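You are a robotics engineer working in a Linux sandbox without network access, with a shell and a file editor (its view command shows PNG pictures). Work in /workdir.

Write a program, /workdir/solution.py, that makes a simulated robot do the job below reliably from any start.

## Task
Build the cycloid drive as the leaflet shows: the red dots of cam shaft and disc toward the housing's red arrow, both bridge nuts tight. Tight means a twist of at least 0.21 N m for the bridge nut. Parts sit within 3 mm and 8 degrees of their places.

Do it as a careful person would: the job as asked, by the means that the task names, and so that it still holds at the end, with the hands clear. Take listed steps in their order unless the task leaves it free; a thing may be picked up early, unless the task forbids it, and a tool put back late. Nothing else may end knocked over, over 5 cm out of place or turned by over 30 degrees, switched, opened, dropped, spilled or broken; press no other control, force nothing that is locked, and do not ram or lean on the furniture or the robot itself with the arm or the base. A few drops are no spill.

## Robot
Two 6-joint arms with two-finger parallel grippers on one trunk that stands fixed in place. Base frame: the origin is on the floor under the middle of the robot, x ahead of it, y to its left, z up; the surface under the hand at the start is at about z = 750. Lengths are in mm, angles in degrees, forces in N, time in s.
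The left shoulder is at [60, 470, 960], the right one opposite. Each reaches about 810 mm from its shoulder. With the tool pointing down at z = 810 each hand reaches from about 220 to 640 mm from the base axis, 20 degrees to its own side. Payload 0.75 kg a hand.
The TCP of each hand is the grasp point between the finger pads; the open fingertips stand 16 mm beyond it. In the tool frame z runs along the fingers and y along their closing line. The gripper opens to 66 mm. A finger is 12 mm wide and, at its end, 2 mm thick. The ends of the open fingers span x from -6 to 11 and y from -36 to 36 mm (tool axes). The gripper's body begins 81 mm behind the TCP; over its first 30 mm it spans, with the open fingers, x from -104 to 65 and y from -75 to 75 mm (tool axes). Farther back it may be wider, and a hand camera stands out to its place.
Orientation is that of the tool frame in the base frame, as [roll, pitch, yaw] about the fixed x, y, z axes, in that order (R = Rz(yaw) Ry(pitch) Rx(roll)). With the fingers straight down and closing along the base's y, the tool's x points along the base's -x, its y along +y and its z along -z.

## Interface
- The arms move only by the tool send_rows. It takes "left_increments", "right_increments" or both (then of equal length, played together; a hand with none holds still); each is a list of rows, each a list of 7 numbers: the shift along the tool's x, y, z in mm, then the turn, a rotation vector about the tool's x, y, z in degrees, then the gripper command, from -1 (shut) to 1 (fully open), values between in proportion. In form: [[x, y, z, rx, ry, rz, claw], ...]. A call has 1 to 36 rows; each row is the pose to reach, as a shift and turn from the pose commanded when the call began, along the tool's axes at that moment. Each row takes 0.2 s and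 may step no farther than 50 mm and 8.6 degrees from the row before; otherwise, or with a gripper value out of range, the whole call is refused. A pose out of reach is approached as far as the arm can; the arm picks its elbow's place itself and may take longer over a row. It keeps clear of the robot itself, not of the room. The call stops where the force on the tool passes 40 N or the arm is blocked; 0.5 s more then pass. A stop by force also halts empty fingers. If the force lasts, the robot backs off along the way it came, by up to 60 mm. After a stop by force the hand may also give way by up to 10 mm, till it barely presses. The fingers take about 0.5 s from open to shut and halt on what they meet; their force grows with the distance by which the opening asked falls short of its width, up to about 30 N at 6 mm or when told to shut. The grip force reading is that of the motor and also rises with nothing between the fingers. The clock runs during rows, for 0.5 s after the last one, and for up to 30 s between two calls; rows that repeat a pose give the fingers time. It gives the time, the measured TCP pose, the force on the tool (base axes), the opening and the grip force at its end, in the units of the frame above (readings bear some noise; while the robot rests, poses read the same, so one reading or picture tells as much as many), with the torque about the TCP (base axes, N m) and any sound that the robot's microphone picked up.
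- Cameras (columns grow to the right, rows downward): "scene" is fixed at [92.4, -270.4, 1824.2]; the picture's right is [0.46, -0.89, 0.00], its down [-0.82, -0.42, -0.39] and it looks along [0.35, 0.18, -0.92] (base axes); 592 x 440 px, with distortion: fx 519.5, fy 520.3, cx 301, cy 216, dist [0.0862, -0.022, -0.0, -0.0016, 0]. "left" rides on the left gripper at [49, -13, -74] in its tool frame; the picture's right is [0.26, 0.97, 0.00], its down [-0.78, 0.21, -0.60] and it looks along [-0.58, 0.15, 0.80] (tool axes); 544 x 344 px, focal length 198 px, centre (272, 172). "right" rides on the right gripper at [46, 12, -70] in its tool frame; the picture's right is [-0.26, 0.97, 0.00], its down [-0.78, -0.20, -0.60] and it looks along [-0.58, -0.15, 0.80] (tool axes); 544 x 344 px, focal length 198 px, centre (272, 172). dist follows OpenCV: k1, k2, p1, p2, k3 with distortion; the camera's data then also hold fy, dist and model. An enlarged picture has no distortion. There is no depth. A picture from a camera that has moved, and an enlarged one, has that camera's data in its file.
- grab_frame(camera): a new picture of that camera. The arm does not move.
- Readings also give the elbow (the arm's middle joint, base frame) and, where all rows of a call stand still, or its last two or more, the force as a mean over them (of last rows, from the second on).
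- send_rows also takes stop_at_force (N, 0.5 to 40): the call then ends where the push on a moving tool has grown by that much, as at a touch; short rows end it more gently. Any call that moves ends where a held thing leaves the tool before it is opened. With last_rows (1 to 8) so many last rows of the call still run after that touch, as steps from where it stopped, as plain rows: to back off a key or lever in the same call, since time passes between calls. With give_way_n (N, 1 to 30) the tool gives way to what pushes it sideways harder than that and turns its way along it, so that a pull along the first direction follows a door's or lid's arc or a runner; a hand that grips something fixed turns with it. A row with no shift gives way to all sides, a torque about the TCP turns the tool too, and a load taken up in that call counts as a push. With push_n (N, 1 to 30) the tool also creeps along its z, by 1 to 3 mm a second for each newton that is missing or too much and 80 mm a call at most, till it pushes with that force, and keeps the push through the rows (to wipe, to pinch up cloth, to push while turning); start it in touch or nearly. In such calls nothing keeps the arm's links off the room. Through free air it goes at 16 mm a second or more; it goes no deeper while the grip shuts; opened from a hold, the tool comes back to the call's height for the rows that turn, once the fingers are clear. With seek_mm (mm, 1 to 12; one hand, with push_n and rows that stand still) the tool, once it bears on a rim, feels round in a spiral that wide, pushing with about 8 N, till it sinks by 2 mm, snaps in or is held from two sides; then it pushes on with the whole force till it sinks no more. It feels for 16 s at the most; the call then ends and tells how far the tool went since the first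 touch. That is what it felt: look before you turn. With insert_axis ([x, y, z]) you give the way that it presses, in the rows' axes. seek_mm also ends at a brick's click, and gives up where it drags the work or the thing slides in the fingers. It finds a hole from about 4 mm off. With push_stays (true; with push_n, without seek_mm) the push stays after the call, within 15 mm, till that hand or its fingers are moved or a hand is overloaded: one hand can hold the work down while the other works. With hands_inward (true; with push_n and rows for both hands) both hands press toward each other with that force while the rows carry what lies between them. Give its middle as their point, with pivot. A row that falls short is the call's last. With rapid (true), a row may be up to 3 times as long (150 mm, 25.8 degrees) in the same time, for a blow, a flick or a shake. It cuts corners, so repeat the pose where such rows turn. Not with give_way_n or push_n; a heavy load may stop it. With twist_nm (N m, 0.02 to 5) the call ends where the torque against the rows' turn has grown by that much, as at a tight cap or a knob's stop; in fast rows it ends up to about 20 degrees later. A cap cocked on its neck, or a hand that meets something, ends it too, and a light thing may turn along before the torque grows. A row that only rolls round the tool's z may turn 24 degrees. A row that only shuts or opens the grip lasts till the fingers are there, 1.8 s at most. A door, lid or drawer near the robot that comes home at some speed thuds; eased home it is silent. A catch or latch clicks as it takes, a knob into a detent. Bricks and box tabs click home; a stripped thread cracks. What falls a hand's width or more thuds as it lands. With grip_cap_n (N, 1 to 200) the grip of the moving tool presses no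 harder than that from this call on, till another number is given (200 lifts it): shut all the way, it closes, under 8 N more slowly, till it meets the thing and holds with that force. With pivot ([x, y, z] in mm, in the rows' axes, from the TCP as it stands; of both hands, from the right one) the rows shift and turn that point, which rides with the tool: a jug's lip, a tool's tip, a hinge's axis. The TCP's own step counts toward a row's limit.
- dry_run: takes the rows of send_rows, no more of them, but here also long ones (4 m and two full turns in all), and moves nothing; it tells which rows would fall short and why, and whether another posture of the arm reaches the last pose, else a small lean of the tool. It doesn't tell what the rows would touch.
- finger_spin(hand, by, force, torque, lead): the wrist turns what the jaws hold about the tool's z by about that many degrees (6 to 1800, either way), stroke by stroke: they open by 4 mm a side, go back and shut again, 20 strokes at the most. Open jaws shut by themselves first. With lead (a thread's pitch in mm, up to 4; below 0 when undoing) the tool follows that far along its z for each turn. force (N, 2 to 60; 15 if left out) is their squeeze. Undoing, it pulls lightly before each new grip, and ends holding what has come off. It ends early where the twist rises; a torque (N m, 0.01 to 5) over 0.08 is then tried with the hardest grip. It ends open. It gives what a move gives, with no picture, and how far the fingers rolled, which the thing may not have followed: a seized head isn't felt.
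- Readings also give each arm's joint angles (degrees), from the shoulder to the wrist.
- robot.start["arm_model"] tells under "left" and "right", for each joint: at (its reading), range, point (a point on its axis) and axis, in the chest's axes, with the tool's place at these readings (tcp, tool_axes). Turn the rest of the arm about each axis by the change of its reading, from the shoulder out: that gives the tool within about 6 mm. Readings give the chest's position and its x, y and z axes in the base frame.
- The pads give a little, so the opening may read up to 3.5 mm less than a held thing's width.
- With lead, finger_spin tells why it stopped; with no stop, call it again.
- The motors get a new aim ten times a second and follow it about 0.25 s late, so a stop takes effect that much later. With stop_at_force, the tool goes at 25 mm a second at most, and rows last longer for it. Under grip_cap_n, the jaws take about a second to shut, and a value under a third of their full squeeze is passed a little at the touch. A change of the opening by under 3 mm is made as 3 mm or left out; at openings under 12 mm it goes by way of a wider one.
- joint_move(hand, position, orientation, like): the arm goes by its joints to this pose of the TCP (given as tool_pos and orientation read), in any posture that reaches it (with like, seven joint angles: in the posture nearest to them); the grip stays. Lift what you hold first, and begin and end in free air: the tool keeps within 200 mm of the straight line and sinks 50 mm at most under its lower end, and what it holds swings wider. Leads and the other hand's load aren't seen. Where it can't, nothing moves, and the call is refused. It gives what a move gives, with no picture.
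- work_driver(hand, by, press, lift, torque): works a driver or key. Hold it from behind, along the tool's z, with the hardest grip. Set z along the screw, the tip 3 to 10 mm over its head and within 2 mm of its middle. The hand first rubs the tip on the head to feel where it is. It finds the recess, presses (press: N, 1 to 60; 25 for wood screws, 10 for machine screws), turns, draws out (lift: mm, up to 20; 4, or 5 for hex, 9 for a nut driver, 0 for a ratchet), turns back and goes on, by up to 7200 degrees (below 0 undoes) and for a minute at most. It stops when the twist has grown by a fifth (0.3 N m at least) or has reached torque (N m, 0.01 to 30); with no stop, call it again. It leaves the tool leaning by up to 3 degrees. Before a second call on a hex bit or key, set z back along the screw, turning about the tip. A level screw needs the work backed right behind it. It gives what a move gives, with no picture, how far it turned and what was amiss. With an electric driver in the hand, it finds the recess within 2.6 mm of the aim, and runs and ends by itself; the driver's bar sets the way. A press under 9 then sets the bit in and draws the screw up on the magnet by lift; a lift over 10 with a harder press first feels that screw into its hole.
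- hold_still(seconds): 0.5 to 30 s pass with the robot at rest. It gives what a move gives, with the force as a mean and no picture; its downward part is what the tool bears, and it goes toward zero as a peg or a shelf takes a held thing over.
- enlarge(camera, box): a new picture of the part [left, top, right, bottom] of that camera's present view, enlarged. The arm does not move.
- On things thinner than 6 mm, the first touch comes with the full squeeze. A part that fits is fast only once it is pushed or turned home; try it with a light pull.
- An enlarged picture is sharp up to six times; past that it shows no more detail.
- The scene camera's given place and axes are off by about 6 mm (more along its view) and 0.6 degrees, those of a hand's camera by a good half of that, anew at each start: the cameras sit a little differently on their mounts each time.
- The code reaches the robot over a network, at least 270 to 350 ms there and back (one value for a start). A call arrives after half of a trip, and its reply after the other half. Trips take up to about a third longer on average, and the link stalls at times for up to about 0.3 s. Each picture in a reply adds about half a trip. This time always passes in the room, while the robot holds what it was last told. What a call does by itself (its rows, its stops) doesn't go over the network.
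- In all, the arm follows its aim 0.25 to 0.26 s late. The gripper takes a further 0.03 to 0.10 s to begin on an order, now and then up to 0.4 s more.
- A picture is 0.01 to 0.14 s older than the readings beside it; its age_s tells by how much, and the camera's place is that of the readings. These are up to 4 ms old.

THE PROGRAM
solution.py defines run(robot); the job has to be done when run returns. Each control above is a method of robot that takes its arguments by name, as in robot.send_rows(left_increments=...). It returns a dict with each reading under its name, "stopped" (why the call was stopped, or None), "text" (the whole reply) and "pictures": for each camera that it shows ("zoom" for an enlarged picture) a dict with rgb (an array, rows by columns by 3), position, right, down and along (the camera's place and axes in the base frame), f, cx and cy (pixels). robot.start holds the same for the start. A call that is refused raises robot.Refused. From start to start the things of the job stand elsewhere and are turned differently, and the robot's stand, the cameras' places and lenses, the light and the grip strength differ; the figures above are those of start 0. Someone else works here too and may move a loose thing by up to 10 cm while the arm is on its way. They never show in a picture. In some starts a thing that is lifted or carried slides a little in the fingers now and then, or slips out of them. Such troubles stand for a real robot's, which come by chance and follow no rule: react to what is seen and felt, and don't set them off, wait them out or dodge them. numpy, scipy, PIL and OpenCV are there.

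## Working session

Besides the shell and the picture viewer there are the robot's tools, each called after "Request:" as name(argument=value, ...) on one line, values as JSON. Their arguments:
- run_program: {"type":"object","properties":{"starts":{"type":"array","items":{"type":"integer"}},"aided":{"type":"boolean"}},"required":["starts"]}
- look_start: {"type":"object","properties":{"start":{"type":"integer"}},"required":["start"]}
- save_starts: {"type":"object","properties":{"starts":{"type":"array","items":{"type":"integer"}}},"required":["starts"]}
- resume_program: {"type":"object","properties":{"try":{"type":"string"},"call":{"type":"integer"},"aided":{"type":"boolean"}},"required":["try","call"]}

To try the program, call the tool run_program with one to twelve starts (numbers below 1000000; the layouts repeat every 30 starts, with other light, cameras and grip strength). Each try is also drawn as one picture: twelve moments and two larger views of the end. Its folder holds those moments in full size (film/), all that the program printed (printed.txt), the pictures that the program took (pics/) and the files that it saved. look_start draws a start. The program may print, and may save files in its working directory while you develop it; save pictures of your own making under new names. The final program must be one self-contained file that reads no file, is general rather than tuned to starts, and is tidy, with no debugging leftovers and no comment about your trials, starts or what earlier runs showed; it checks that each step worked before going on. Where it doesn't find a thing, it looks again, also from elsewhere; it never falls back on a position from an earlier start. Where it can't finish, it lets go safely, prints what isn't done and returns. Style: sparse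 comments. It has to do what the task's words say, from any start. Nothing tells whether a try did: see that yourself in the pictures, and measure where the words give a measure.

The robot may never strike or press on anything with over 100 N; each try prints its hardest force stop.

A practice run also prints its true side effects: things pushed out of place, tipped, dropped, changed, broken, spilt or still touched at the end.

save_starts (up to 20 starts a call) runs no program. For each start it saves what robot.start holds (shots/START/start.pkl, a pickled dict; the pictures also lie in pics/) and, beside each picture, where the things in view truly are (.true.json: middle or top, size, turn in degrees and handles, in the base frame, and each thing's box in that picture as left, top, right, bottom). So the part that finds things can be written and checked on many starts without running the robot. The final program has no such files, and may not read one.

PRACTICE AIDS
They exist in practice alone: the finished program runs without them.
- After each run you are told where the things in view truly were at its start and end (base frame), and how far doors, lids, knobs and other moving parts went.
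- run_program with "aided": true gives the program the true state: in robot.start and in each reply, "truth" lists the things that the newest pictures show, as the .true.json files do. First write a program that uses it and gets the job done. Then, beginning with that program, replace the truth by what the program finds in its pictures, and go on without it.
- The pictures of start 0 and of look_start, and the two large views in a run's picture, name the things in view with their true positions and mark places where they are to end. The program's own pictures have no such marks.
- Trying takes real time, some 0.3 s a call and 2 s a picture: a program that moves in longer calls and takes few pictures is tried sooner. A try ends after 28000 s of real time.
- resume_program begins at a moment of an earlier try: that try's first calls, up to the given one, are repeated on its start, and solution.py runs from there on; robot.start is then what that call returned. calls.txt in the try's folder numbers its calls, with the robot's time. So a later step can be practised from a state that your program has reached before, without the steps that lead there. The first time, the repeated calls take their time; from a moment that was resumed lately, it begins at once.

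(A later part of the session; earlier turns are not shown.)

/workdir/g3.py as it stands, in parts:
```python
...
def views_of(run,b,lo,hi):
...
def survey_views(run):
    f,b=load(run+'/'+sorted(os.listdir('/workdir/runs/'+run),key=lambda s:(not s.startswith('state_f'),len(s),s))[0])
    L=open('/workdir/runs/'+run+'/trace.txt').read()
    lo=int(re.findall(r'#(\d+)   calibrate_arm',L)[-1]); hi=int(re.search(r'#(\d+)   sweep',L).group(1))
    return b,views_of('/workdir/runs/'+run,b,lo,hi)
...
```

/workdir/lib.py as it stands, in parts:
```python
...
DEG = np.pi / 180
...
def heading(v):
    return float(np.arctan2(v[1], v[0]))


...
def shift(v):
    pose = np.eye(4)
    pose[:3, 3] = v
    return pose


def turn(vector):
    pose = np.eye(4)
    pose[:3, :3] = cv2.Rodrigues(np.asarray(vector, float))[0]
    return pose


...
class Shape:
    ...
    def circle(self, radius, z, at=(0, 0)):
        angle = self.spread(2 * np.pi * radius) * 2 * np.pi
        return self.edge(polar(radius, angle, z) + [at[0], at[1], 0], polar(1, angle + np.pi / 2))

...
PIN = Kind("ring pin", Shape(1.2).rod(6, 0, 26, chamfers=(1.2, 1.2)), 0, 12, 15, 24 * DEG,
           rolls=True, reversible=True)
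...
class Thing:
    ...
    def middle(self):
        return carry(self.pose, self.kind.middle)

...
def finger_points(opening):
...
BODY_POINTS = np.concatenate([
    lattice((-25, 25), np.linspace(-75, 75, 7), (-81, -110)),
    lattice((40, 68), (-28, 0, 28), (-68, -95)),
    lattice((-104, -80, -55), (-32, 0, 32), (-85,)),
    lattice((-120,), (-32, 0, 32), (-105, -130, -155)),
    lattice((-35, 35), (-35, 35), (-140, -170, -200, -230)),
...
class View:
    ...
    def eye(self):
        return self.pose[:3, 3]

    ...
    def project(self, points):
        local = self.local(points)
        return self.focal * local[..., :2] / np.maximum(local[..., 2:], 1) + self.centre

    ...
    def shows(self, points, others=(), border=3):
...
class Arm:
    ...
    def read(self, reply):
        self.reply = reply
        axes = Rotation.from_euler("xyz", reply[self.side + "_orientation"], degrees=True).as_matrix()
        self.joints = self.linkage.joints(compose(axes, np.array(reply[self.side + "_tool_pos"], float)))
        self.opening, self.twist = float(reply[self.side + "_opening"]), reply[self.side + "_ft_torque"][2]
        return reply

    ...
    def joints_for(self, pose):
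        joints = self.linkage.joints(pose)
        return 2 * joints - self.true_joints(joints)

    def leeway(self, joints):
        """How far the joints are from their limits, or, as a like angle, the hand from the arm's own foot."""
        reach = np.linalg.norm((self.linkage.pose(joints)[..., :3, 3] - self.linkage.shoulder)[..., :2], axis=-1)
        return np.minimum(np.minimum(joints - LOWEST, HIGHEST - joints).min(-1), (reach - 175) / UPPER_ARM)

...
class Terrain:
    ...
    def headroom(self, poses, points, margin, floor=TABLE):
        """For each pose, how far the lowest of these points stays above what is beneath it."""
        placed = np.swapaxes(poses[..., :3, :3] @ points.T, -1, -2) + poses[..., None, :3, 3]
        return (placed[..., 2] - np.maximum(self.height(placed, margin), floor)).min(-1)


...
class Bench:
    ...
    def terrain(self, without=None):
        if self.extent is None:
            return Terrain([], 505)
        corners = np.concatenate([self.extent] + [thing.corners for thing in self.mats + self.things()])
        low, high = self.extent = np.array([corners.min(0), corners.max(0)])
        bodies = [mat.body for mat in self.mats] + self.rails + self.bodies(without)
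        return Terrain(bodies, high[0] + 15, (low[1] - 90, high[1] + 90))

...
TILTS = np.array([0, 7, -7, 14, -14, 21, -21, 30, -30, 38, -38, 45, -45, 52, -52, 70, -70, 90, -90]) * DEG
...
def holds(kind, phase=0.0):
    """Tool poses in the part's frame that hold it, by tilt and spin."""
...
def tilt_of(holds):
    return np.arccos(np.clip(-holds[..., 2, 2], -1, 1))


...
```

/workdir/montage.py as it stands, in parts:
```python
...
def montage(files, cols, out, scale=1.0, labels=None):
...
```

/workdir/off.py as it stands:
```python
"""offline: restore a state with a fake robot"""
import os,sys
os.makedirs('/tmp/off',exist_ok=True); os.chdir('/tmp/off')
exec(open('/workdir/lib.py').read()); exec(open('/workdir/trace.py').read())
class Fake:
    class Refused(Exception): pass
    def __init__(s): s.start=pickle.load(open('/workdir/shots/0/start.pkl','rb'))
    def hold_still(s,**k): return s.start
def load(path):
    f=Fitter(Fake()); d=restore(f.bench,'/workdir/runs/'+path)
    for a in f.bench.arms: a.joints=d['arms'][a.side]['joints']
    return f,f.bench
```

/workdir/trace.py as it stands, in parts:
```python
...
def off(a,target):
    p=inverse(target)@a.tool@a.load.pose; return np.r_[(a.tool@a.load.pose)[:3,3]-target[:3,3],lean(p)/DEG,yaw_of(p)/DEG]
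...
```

```bash
cd /workdir; cut -c1-210 runs/034_start31/trace.txt | grep -v "see \|descend\|STATE" | sed -n '1,200p' | awk 'NR<45 || NR>112'
```

```text
    46 #27   calibrate_arm right True 9 [-0.    0.45 -1.03  0.5   0.72 -0.54]
    80 #42   calibrate_arm left True 16 [-0.43  0.12 -0.68 -0.19 -1.79  2.07]
   262 #151   sweep 54 views
   262 #151   collect bridge plate [(478, -388, 770, 0, 0.92)]
   262 #151   collect lobed disc [(340, -243, 766, 9, 0.77)]
   262 #151   collect output flange [(357, -433, 779, 0, 0.83)]
   262 #151   collect bridge nut [(478, 295, 766, 0, 0.84), (497, 165, 766, 0, 0.83)]
   262 #151   collect bush [(490, 226, 768, 0, 0.62)]
   262 #151   collect stand [(350, 162, 761, 0, 0.82)]
   262 #151   collect cam shaft [(473, 75, 756, 90, 0.63)]
   302 #156   study ring pin k0 n2 sc 0.77 [303.43 309.06 772.74] lean 0.1 d [ 0.31 -0.35  0.89  0.24  0.31 -0.08]
   302 #156   collect ring pin [(383, 288, 771, 0, 0.76), (419, 274, 771, 0, 0.73), (304, 371, 763, 0, 0.72), (311, 186, 771, 0, 0.71), (421, 318, 771, 0, 0.71), (472, 363, 763, 0, 0.71), (372, 205, 771, 0, 0.7
   315 #162   grip left ring pin [304. 371. 763.] lean 0 tilt 0 [-0.23  0.27 -0.19 -0.28 -0.42 -0.07] F[-1. -1.  8.] op10.5
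   315 #162   best_stop left 0.2 seat [314.  19. 768.] 0
   315 #162   best_stop left 0.2 seat [314.  19. 768.] 0
   320 #164   held ring pin k3 sc 0.77 sh 0.85 d [-0.48  0.35  0.42 -0.01 -0.13 -0.  ]
   320 #164   inspect True [ 3.06  0.35 15.95] [ 0.01  0.   -1.  ]
   325 #167   line_up [ 0.98 -1.64  6.07] bend 60
   329 #169   enter True 8 [0.22 0.37 3.51 0.77 0.25]
   331 #170   press True [ 0.69  0.04 -0.65  0.05  0.03] F[ 3. -4. 13.] op10.5
   331 #171   held ring pin k5 sc 0.70 sh 0.67 d [ 0.29  0.12 -0.12 -0.26  0.63 -0.  ]
   331 #171   inspect True [ 3.18  0.4  15.82] [ 0. -0. -1.]
   331 #171   seat True [ 0.09  0.34 -0.31  0.66  0.15]
   331 #171   insert True F[ 3. -4. 13.] op10.5
   335 #174   locate (array([ 0.45, -0.18, -0.53]), 0.7) ring pin yaw 30.1 
   348 #180   grip left ring pin [303. 309. 771.] lean 0 tilt 0 [-0.95  0.33 -0.5  -0.31 -0.46 -0.3 ] F[-2.  2.  3.] op10.5
   348 #180   best_stop left 0.3 seat [288.   2. 768.] 0
   348 #180   best_stop left 0.3 seat [288.   2. 768.] 0
   352 #182   held ring pin k8 sc 0.79 sh 0.86 d [-0.39  0.54  0.46 -0.5   0.19 -0.02]
   352 #182   inspect True [ 3.7   0.41 16.29] [ 0.01 -0.01 -1.  ]
   357 #185   line_up [ 0.39 -1.57  4.92] bend 59
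   367 #188   wiggle F[-1.  1.  1.] op10.5
   367 #188   enter True 8 [0.27 1.38 0.06 0.99 0.48]
   368 #189   press True [ 0.33  1.09 -0.19  0.33 -0.04] F[  6. -12.  -1.] op10.5
   368 #190   held ring pin k10 sc 0.71 sh 0.69 d [-0.61  0.25 -0.41 -0.68 -2.01 -0.15]
   368 #190   inspect True [ 3.62  0.48 15.89] [ 0.04 -0.02 -1.  ]
   368 #190   seat True [0.11 0.48 0.46 2.17 0.16]
   368 #190   insert True F[  6. -12.  -1.] op10.5
   374 #193   locate (array([ 0.17, -0.3 ,  0.16]), 0.3) ring pin yaw 15.2 
   386 #199   grip left ring pin [383. 288. 771.] lean 0 tilt 0 [-0.62  0.65 -0.5  -0.15 -0.18  0.01] F[-5.  3.  4.] op10.5
   386 #199   best_stop left 0.4 seat [278. -27. 768.] 0
   386 #199   best_stop left 0.4 seat [278. -27. 768.] 0
   391 #201   held ring pin k13 sc 0.73 sh 0.85 d [-0.48  0.41  0.79 -0.02 -0.07 -0.  ]
   391 #201   inspect True [ 3.64  0.4  16.61] [ 0.01  0.   -1.  ]
   582 #307   held ring pin k40 sc 0.61 sh 0.67 d [ 0.05  0.28 -0.09 -0.65  0.03 -0.02]
   582 #307   inspect True [ 3.16  0.49 16.23] [ 0.01 -0.01 -1.  ]
   582 #307   seat True [ 0.21  0.75 -0.12  1.04  0.21]
   582 #307   insert True F[-1.  4.  8.] op10.5
   586 #310   locate (array([ 0.16, -0.31,  0.07]), 0.2) ring pin yaw 75.2 
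   597 #314   study ring pin k42 n2 sc 0.79 [343.69 373.92 758.13] lean 89.9 d [ 0.38  0.29  2.1  -0.15 -0.13  0.33]
   612 #320   grip left ring pin [344. 374. 756.] lean 90 tilt 45 [-0.54 -0.09 -1.52  0.14  0.48  0.07] F[-2.  2.  4.] op10.5
   612 #320   best_stop left 8.1 spot [400. 200. 758.] 0
   612 #320   best_stop left 8.1 spot [400. 200. 758.] 0
   623 #323   held ring pin k45 sc 0.81 sh 0.86 d [ 0.2   0.31  0.41 -0.01  0.21 -0.06]
   623 #323   inspect True [ 4.61  0.3  16.65] [ 0.71 -0.   -0.71]
   634 #329   set_down [400. 200. 758.] 0 0
   648 #335   grip left ring pin [401. 200. 771.] lean 0 tilt 14 [-0.8   0.74 -0.36 -0.24 -0.21  0.08] F[-1.  0.  5.] op10.5
   648 #335   best_stop left 1.1 seat [347. -64. 768.] 0
   648 #335   best_stop left 1.1 seat [347. -64. 768.] 0
   653 #337   held ring pin k47 sc 0.82 sh 0.88 d [ 0.09  0.25 -0.12  0.23  0.07 -0.22]
   653 #337   inspect True [ 4.43  0.32 15.3 ] [-0.24  0.01 -0.97]
   665 #345   line_up [ 0.9  -1.7   4.78] bend 44
   675 #348   wiggle F[ 1. -3.  9.] op10.5
   675 #348   enter False 8 [ 2.37 -5.3   7.64  0.88 -0.41]
   675 #348   seat False [ 2.37 -5.3   7.64  0.88 -0.41]
   678 #350   held ring pin k49 sc 0.82 sh 0.88 d [ 0.    0.04 -0.03 -0.09 -0.03  0.09]
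   678 #350   inspect True [ 4.44  0.34 15.26] [-0.24  0.   -0.97]
   686 #355   line_up [ 0.6  -1.26  4.28] bend 44
   690 #357   enter True 8 [ 1.01 -0.19  4.36  0.19  0.01]
   691 #358   press True [ 0.81 -0.71 -0.42  0.1   0.1 ] F[ 3. -4. 11.] op10.5
   691 #359   held ring pin k51 sc 0.75 sh 0.64 d [ 0.05  0.12 -0.03 -0.24  0.13  0.23]
   691 #359   inspect True [ 4.46  0.38 15.24] [-0.24 -0.   -0.97]
   691 #359   seat True [ 0.6  -0.59 -0.13  0.38  0.01]
   691 #359   insert True F[ 3. -4. 11.] op10.5
   697 #362   locate (array([ 0.61, -0.48,  0.11]), 0.2) ring pin yaw -120.0 
   697 #362   install DONE ring pin cpu 59
   707 #366   study cam shaft k53 n2 sc 0.69 [472.06  75.01 755.95] lean 88.8 d [-0.86 -0.42 -0.6  -1.42  2.73 -0.13]
   726 #373   grip right cam shaft [472.  75. 756.] lean 90 tilt 45 [-0.6  -0.48 -0.78 -0.75  0.06  0.16] F[-3. -4.  5.] op8.9
   726 #373   best_stop right 7.4 seat [323. -25. 768.] 0
   726 #373   best_stop right 7.4 seat [323. -25. 768.] 0
   733 #375   held cam shaft k56 sc 0.74 sh 0.35 d [-0.32 -0.02  0.02 -0.36 -0.23  0.22]
   733 #375   inspect True [ 4.18 -0.09 15.63] [ 0.7  -0.   -0.71]
   742 #381   line_up [1.78 1.57 5.96] bend 71
   746 #383   enter True 7.8 [-0.78 -0.63  3.53  0.47  0.12]
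   748 #384   press True [-0.87  0.56 -0.52  0.72 -0.12] F[3. 0. 9.] op8.9
   748 #385   held cam shaft k58 sc 0.76 sh 0.36 d [-1.04 -0.05 -0.82 -0.06 -1.69  0.22]
   748 #385   inspect True [ 3.98 -0.05 15.68] [ 0.72 -0.   -0.69]
   748 #385   seat True [-0.45  0.06 -0.7   1.09 -0.44]
   748 #385   insert True F[3. 0. 9.] op8.9
   753 #389   locate (array([-0.18, -0.24, -2.13]), 0.8) cam shaft yaw 0.9 {'shaft': 1, 'disc': -167, 'flange': -114}
   753 #389   install DONE cam shaft cpu 62
   753 #391   locate (array([-0.05, -0.45, -2.41]), 0.8) cam shaft yaw 0.9 {'shaft': 1, 'disc': -167, 'flange': -114}
   768 #396   study bush k63 n2 sc 0.35 [489.72 226.47 767.6 ] lean 14.0 d [  2.01   1.16   0.29   7.   -12.12   0.  ]
   795 #414   sweep 9 views
   807 #418   study bush k65 n2 sc 0.35 [488.79 224.7  769.53] lean 0.6 d [ 0.    2.32 -0.3  14.    0.    0.  ]
   819 #422   study bush k67 n2 sc 0.35 [488.4  225.33 767.26] lean 15.0 d [  2.     1.16   0.29   7.   -12.12   0.  ]
   831 #426   study bush k69 n2 sc 0.25 [487.77 227.37 772.87] lean 18.1 d [-1.83  1.06 -0.99  7.   12.12 -0.  ]
   842 #430   study bush k71 n2 sc 0.34 [486.3  224.82 772.67] lean 7.8 d [-1.96 -1.13 -0.59 -7.   12.12 -0.  ]
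   852 #434   study bush k73 n2 sc 0.34 [487.22 225.25 773.26] lean 10.8 d [-1.93 -1.11 -0.71 -7.   12.12 -0.  ]
   852 #434   collect bush []
   852 #434   search_near bush [489.72 226.47 767.6 ]
  1012 #531   sweep 48 views
  1101 #561   study bush k75 n2 sc 0.26 [640.84 -88.95 764.15] lean 17.8 d [  1.88  -1.09  -0.6   -7.   -12.12   0.  ]
  1117 #566   study bush k77 n2 sc 0.30 [486.09 222.42 769.79] lean 14.1 d [-1.9  -1.1  -0.74 -7.   12.12 -0.  ]
  1117 #566   collect bush []
  1292 #673   sweep 53 views
  1292 #673   collect bush [(490, 226, 768, 0, 0.63)]
  1292 #673   search bush
  1310 #678   study bush k79 n2 sc 0.36 [489.75 225.92 767.6 ] lean 14.0 d [  2.01   1.16   0.29   7.   -12.12  -0.  ]
  1331 #692   sweep 7 views
  1342 #696   study bush k81 n2 sc 0.36 [488.64 225.68 767.66] lean 13.8 d [  2.01   1.16   0.26   7.   -12.12  -0.  ]
  1355 #700   study bush k83 n2 sc 0.33 [488.9  226.83 770.13] lean 10.1 d [-1.94  1.12 -0.68  7.   12.12  0.  ]
  1367 #704   study bush k85 n2 sc 0.26 [507.22 148.46 768.41] lean 107.0 d [ 0.   -0.45  1.93 14.    0.    0.  ]
  1367 #704   collect bush []
  1367 #704   search_near bush [489.75 225.92 767.6 ]
  1525 #803   sweep 49 views
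  1539 #807   study bush k87 n2 sc 0.33 [ 685.8  -118.67  761.64] lean 90.2 d [ -6.19   1.14  -1.63   3.6  -12.73   2.26]
  1544 #811   study bush k89 n2 sc 0.42 [ 677.05 -120.35  764.64] lean 90.2 d [-6.58  0.8  -1.61  1.24  0.25  2.26]
  1606 #832   study bush k91 n2 sc 0.48 [602.32 129.22 769.62] lean 92.0 d [-9.52  0.96  5.8  -0.05  0.78  0.35]
  1606 #832   collect bush [(602, 129, 765, 90, 0.47)]
  1606 #832   search bush
  1619 #836   study bush k93 n2 sc 0.49 [607.6  126.88 766.68] lean 91.9 d [ 5.28 -2.69  1.99  0.09 -1.89 -2.06]
  1644 #845   grip left bush [608. 127. 765.] lean 90 tilt 52 None F[10. -8. -5.] op45.9
  1685 #866   sweep 10 views
  1698 #871   study bush k96 n2 sc 0.39 [638.55 114.21 767.9 ] lean 111.8 d [  1.24  -0.59   7.62  -6.76 -12.61  -1.03]
  1705 #875   study bush k98 n2 sc 0.36 [637.98 120.95 763.19] lean 111.1 d [ -0.52   0.3    2.04  -7.   -12.12  -0.  ]
  1711 #879   study bush k100 n2 sc 0.36 [637.   115.02 762.05] lean 110.8 d [ -0.53  -0.31   1.83   7.   -12.12   0.  ]
  1720 #883   study bush k102 n2 sc 0.34 [487.82 225.63 772.17] lean 15.0 d [  1.91   1.1   -0.57   7.   -12.12  -0.  ]
  1727 #887   study bush k104 n2 sc 0.34 [654.96  81.41 766.77] lean 80.8 d [  0.    -0.15  -1.88 -14.     0.     0.  ]
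  1727 #887   collect bush []
  1727 #887   search_near bush [607.6  126.88 765.  ]
  1914 #1001   sweep 56 views
```

```bash
cd /workdir && cut -c1-200 runs/034_start40/trace.txt | grep -v "see \|descend\|inspect\|held" | sed -n '1,14p;60,200p'; grep -h " study" runs/02[4-9]*/trace.txt runs/03*/trace.txt | awk '{k=$4" "($5 ~ /^k/ ? "" : $5); for(i=1;i<=NF;i++) if($i=="sc") a[k]=a[k]" "$(i+1)} END{for(k in a) print k": "a[k]}'
```

```text
    46 #27   calibrate_arm right True 10 [-0.   -0.14 -0.44  3.82  1.    0.63]
    85 #42   calibrate_arm left True 17 [ 0.1   0.21 -0.64  0.96  2.21  3.51]
   257 #147   sweep 52 views
   257 #147   collect bridge plate [(427, -352, 770, 0, 0.8)]
   257 #147   collect lobed disc [(247, -276, 768, 0, 0.87)]
   257 #147   collect output flange [(285, -429, 779, 0, 0.82)]
   257 #147   collect bridge nut [(367, 297, 766, 0, 0.84), (426, 191, 766, 0, 0.83)]
   257 #147   collect bush [(444, 117, 768, 0, 0.94)]
   257 #147   collect stand [(294, 118, 761, 0, 0.71)]
   257 #147   collect cam shaft [(322, 126, 786, 0, 0.68)]
   299 #152   study ring pin k0 n2 sc 0.72 [237.84 175.67 771.74] lean 0.0 d [ 0.26 -0.37  0.96 -0.25 -0.41 -0.09]
   310 #156   study ring pin k2 n2 sc 0.56 [209.21 136.17 755.98] lean 90.0 d [-0.64 -1.1   3.03 -0.18  3.82  0.43]
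   310 #156   collect ring pin [(289, 251, 771, 0, 0.74), (369, 191, 771, 0, 0.73), (254, 137, 771, 0, 0.73), (423, 268, 771, 0, 0.72), (413, 311, 771, 0, 0.72), (283, 308, 771, 0, 0.66), (205, 260, 7
   310 #156 STATE f156
   502 #259   press True [-0.26  0.57 -0.18  0.3  -0.05] F[-5. 10.  7.] op10.5
   502 #260   seat True [-0.45 -0.16  0.48  0.65 -0.37]
   502 #260   insert True F[-5. 10.  7.] op10.5
   507 #263   locate (array([0.26, 0.32, 0.37]), 0.6) ring pin yaw 29.7 
   507 #263 STATE f263
   522 #269   grip left ring pin [238. 176. 771.] lean 0 tilt 30 [ 0.21  0.66 -1.18 -0.16 -0.13 -0.04] F[-2.  3.  4.] op10.5
   522 #269   best_stop left 3.9 seat [ 374. -134.  768.] 0
   522 #269   best_stop left 3.9 seat [ 374. -134.  768.] 0
   539 #277   line_up [ 0.49 -1.06  5.99] bend 37
   543 #279   enter True 8 [-0.71  0.96  1.48  0.73 -0.15]
   545 #280   press True [ 0.92 -0.77  0.26  0.1   0.14] F[ 2. -1.  8.] op10.5
   545 #281   seat True [ 0.16 -2.48  0.24  1.76  1.34]
   545 #281   insert True F[ 2. -1.  8.] op10.5
   549 #284   locate (array([-0.44, -0.4 ,  0.63]), 1.4) ring pin yaw 61.4 
   549 #284 STATE f284
   571 #292   grip left ring pin [413. 311. 771.] lean 0 tilt 30 [-0.29  0.19 -1.01 -0.1  -0.18  0.24] F[-3.  2.  2.] op10.5
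   571 #292   best_stop left 3.2 seat [ 346. -146.  768.] 0
   571 #292   best_stop left 3.2 seat [ 346. -146.  768.] 0
   592 #303   line_up [ 0.81 -3.41  4.03] bend 36
   602 #306   wiggle F[-4.  9.  5.] op10.5
   602 #306   enter False 8 [ 2.08 -5.66  7.4   1.02 -0.39]
   602 #306   seat False [ 2.08 -5.66  7.4   1.02 -0.39]
   613 #313   line_up [ 0.79 -1.41  5.57] bend 33
   617 #315   enter True 8 [-0.02  0.61  4.23  0.43 -0.03]
   619 #316   press True [ 0.45 -0.54 -0.5   0.06 -0.1 ] F[-1.  1.  8.] op10.5
   619 #317   seat True [ 1.22 -1.29 -0.44  1.71 -0.09]
   619 #317   insert True F[-1.  1.  8.] op10.5
   624 #320   locate (array([-0.18, -0.37,  0.19]), 0.1) ring pin yaw 74.9 
   624 #320 STATE f320
   634 #324   study ring pin k41 n2 sc 0.79 [207.08 258.11 756.75] lean 89.9 d [ 1.58 -1.64  0.71 -0.05  0.15  1.85]
   656 #332   grip left ring pin [207. 258. 756.] lean 90 tilt 52 [ 0.97  0.12  1.04 -0.09  0.1   0.02] F[-2.  1.  1.] op10.5
   656 #332   best_stop left 19.9 spot [403.  30. 756.] 90
   656 #332   best_stop left 19.9 spot [403.  30. 756.] 90
   678 #341   set_down [403.  30. 756.] 90 0
   678 #341 STATE f341
   687 #345   study ring pin k45 n2 sc 0.82 [391.27  29.61 756.14] lean 90.1 d [-0.05  0.36  0.16  0.   -0.1  -0.1 ]
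   706 #352   grip right ring pin [391.  30. 756.] lean 90 tilt 45 [ 0.68  0.09 -1.51 -0.44 -0.06  0.15] F[-2. -5.  3.] op10.5
   706 #352   best_stop right 6.6 seat [ 387. -105.  768.] 0
   706 #352   best_stop right 6.6 seat [ 387. -105.  768.] 0
   721 #358   line_up [1.79 1.66 7.47] bend 109
   725 #360   enter True 8 [-0.2   0.95  4.33  0.51 -0.42]
   727 #361   press True [0.62 1.67 0.52 0.66 0.1 ] F[-6. -6. 10.] op10.5
   727 #362   seat True [ 0.46  0.71  0.44  0.55 -0.08]
   727 #362   insert True F[-6. -6. 10.] op10.5
   732 #365   locate (array([ 0.05, -0.53,  0.26]), 0.3) ring pin yaw 134.9 
   732 #365 STATE f365
   749 #370   study ring pin k52 n2 sc 0.80 [209.12 136.25 756.5 ] lean 90.0 d [-0.09  0.11  0.5  -0.05  0.    0.14]
   749 #370   install raised Unfinished('no grip suits the ring pin')
   754 #372 END {'shaft': 103, 'disc': -37, 'flange': -11}
output flange:  0.85 0.11 0.88
bush :  0.80 0.81 0.85 0.81 0.35 0.35 0.35 0.25 0.34 0.34 0.26 0.30 0.36 0.36 0.33 0.26 0.33 0.42 0.48 0.49 0.39 0.36 0.36 0.34 0.34 0.43 0.28 0.31 0.46 0.25 0.26 0.46 0.31 0.36 0.35 0.26 0.21 0.46 0.35 0.36 0.28 0.31
ring pin:  0.58 0.66 0.68 0.44 0.80 0.67 0.38 0.36 0.57 0.34 0.35 0.38 0.46 0.38 0.41 0.35 0.60 0.34 0.37 0.37 0.34 0.29 0.24 0.36 0.38 0.29 0.76 0.78 0.36 0.34 0.41 0.42 0.33 0.31 0.55 0.77 0.80 0.71 0.36 0.32 0.24 0.33 0.34 0.37 0.26 0.38 0.66 0.74 0.70 0.60 0.68 0.25 0.62 0.76 0.81 0.40 0.24 0.77 0.79 0.24 0.42 0.36 0.34 0.77 0.79 0.72 0.56 0.79 0.82 0.80
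bridge plate:  0.94 0.92
cam shaft:  0.67 0.41 0.57 0.55 0.53 0.54 0.60 0.61 0.70 0.54 0.66 0.67 0.61 0.61 0.58 0.69
bridge nut:  0.88 0.89 0.89 0.88 0.89 0.90
lobed disc:  0.92 0.14 0.89 0.91
```

```bash
cd /workdir && cat > /tmp/c.py <<'EOF'
exec(open('/workdir/off.py').read())
f,b=load('034_start40/state_f365.pkl')
t=[t for t in b.loose if t.kind is PIN][0]; print(t.middle,t.pose[:3,2],[ (x.kind.name,x.middle.round()) for x in b.loose],[m.pose[:3,3] for m in b.mats])
ter=b.terrain(t)
for pose in (t.pose,t.pose@shift(2*PIN.middle)@turn(X*np.pi)):
    pose=pose@turn(Z*heading(pose[2,:3])); H=holds(PIN); tools=pose@H
    for arm in b.arms:
        j=arm.joints_for(tools); lee=np.minimum(arm.leeway(j),arm.leeway(arm.joints_for(shift(Z*20)@tools))+3*DEG)
        for i in range(len(H)):
            for k in range(24):
                if tilt_of(tools[i,k])<56*DEG and k%12==0:
                    T=tools[i,k][None]; print(arm.side,round(TILTS[i]/DEG),k,'tilt',round(tilt_of(T[0])/DEG),'lee',round(lee[i,k]/DEG),(j[i,k]/DEG).round(),'snug',ter.headroom(T,finger_points(19),1).round(1),'body',ter.headroom(T,BODY_POINTS,12).round())
EOF
python3 /tmp/c.py
```

```text
[209.21 136.17 756.  ] [-1.   -0.05  0.  ] [('bridge plate', array([ 427., -352.,  770.])), ('lobed disc', array([ 247., -276.,  768.])), ('output flange', array([ 285., -429.,  779.])), ('bridge nut', array([367., 297., 766.])), ('bridge nut', array([426., 191., 766.])), ('bush', array([444., 117., 768.])), ('stand', array([294., 118., 761.])), ('cam shaft', array([322., 126., 786.])), ('ring pin', array([209., 136., 756.]))] [array([343.32, 196.43, 750.  ]), array([ 356.22, -351.86,  750.  ])]
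left 38 12 tilt 52 lee 31 [-94.  48. 110.  67.  56.  23.] snug [-114.4] body [-142.]
left -38 0 tilt 52 lee 12 [ -93.   47.  110.   67.   56. -156.] snug [-111.7] body [-119.]
left 45 12 tilt 45 lee 34 [-91.  44. 111.  63.  49.  29.] snug [-111.] body [-124.]
left -45 0 tilt 45 lee 18 [ -91.   44.  111.   63.   49. -150.] snug [-105.7] body [-106.]
left 52 12 tilt 38 lee 35 [-88.  41. 112.  58.  44.  36.] snug [-108.1] body [-106.]
left -52 0 tilt 38 lee 25 [ -87.   41.  112.   58.   44. -143.] snug [-102.5] body [-94.]
left 70 12 tilt 20 lee 25 [-78.  36. 111.  35.  33.  66.] snug [-89.8] body [-63.]
left -70 0 tilt 20 lee 25 [ -77.   36.  111.   35.   33. -113.] snug [-89.6] body [-64.]
left 90 12 tilt 0 lee 27 [-67.  36. 106.  -1.  35. 107.] snug [2.5] body [-26.]
left -90 0 tilt 0 lee 28 [-66.  36. 106.  -1.  36. -72.] snug [-65.] body [-39.]
right 38 12 tilt 52 lee -13 [ 93.  92.  11. -57.  81. -80.] snug [-114.4] body [-142.]
right -38 0 tilt 52 lee -12 [ 93.  91.  12. -57.  81.  99.] snug [-111.7] body [-119.]
right 45 12 tilt 45 lee -9 [ 92.  88.  14. -50.  79. -83.] snug [-111.] body [-124.]
right -45 0 tilt 45 lee -9 [ 91.  88.  14. -50.  79.  97.] snug [-105.7] body [-106.]
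right 52 12 tilt 38 lee -7 [ 90.  86.  15. -43.  78. -87.] snug [-108.1] body [-106.]
right -52 0 tilt 38 lee -7 [ 89.  86.  14. -43.  78.  93.] snug [-102.5] body [-94.]
right 70 12 tilt 20 lee -20 [ 84.  91.  -0. -24.  85. -99.] snug [-89.8] body [-63.]
right -70 0 tilt 20 lee -20 [ 84.  90.  -0. -24.  85.  80.] snug [-89.6] body [-64.]
right 90 12 tilt 0 lee -20 [  78.   89.   -0.   -4.   90. -106.] snug [2.5] body [-26.]
right -90 0 tilt 0 lee -20 [77. 89. -0. -4. 90. 73.] snug [-65.] body [-39.]
left 38 12 tilt 52 lee 19 [-45.  60.  80. -37.  81. -33.] snug [-1.] body [-42.]
left -38 0 tilt 52 lee 21 [-46.  58.  81. -37.  80. 147.] snug [0.6] body [-57.]
left 45 12 tilt 45 lee 24 [-47.  55.  84. -35.  74. -34.] snug [1.2] body [-28.]
left -45 0 tilt 45 lee 22 [-47.  54.  85. -35.  74. 146.] snug [2.] body [-45.]
left 52 12 tilt 38 lee 28 [-49.  51.  88. -32.  67. -36.] snug [2.] body [-15.]
left -52 0 tilt 38 lee 25 [-50.  50.  89. -32.  67. 143.] snug [2.] body [-32.]
left 70 12 tilt 20 lee 36 [-56.  43.  97. -22.  51. -47.] snug [2.2] body [-20.]
left -70 0 tilt 20 lee 35 [-56.  42.  98. -23.  51. 133.] snug [2.2] body [-6.]
left 90 12 tilt 0 lee 28 [-65.  37. 106.  -1.  36. -71.] snug [2.5] body [-39.]
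left -90 0 tilt 0 lee 27 [-66.  36. 106.  -1.  35. 108.] snug [2.5] body [-26.]
right 38 12 tilt 52 lee -20 [ 63.  96.  -0.  42. 108.  65.] snug [-1.] body [-42.]
right -38 0 tilt 52 lee -20 [  64.   96.   -0.   43.  109. -114.] snug [0.6] body [-57.]
right 45 12 tilt 45 lee -20 [ 65.  95.  -0.  36. 106.  65.] snug [1.2] body [-28.]
right -45 0 tilt 45 lee -20 [  65.   94.   -0.   37.  106. -114.] snug [2.] body [-45.]
right 52 12 tilt 38 lee -20 [ 66.  93.  -0.  30. 103.  65.] snug [2.] body [-15.]
right -52 0 tilt 38 lee -20 [  67.   93.   -0.   31.  103. -114.] snug [2.] body [-32.]
right 70 12 tilt 20 lee -20 [71. 91. -0. 15. 96. 68.] snug [2.2] body [-20.]
right -70 0 tilt 20 lee -20 [  71.   90.   -0.   15.   96. -112.] snug [2.2] body [-6.]
right 90 12 tilt 0 lee -20 [77. 89. -0. -4. 90. 73.] snug [2.5] body [-39.]
right -90 0 tilt 0 lee -20 [  77.   89.   -0.   -4.   90. -107.] snug [2.5] body [-26.]
```

View /workdir/runs/034_start40/film.png

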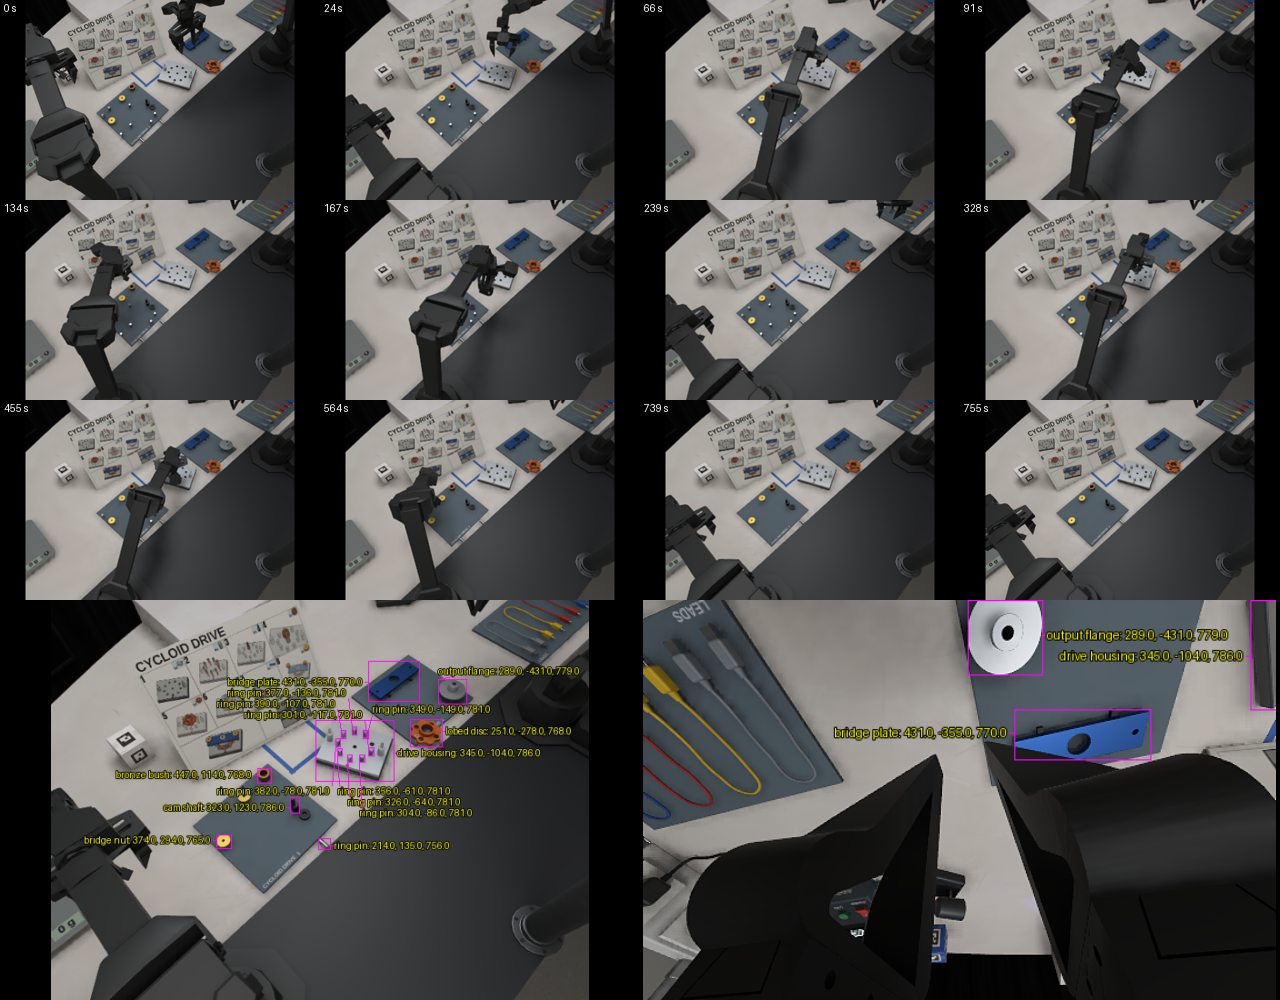

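```bash
cd /workdir && cat > /tmp/c.py <<'EOF'
exec(open('/workdir/g3.py').read().split("if __name__")[0])
b,views=survey_views('034_start40'); ims=[];labs=[]
views=views_of('/workdir/runs/034_start40',b,0,372)
for i,v in enumerate(views):
    L=np.array([(180,y,875) for y in range(-300,400,10)],float)
    if v.shows(L).sum()>8 and len(ims)<12:
        im=np.clip(255*(v.rgb/230.)**.5,0,255).astype(np.uint8).copy()
        for (x,z),c in(((180,875),(255,0,0)),((160,875),(0,255,0)),((180,800),(0,0,255)),((200,750),(255,255,0))):
            P=np.array([(x,y,z) for y in range(-300,400,10)],float); P=P[v.shows(P)]
            for u in v.project(P): cv2.circle(im,tuple(int(a) for a in u),2,c,-1)
        ims.append(im); labs.append(f'{i} {v.eye.round()}')
print(len(views)); montage(ims,3,'/workdir/v/m.png',0.8,labs)
EOF
python3 /tmp/c.py
```

```text
126
```

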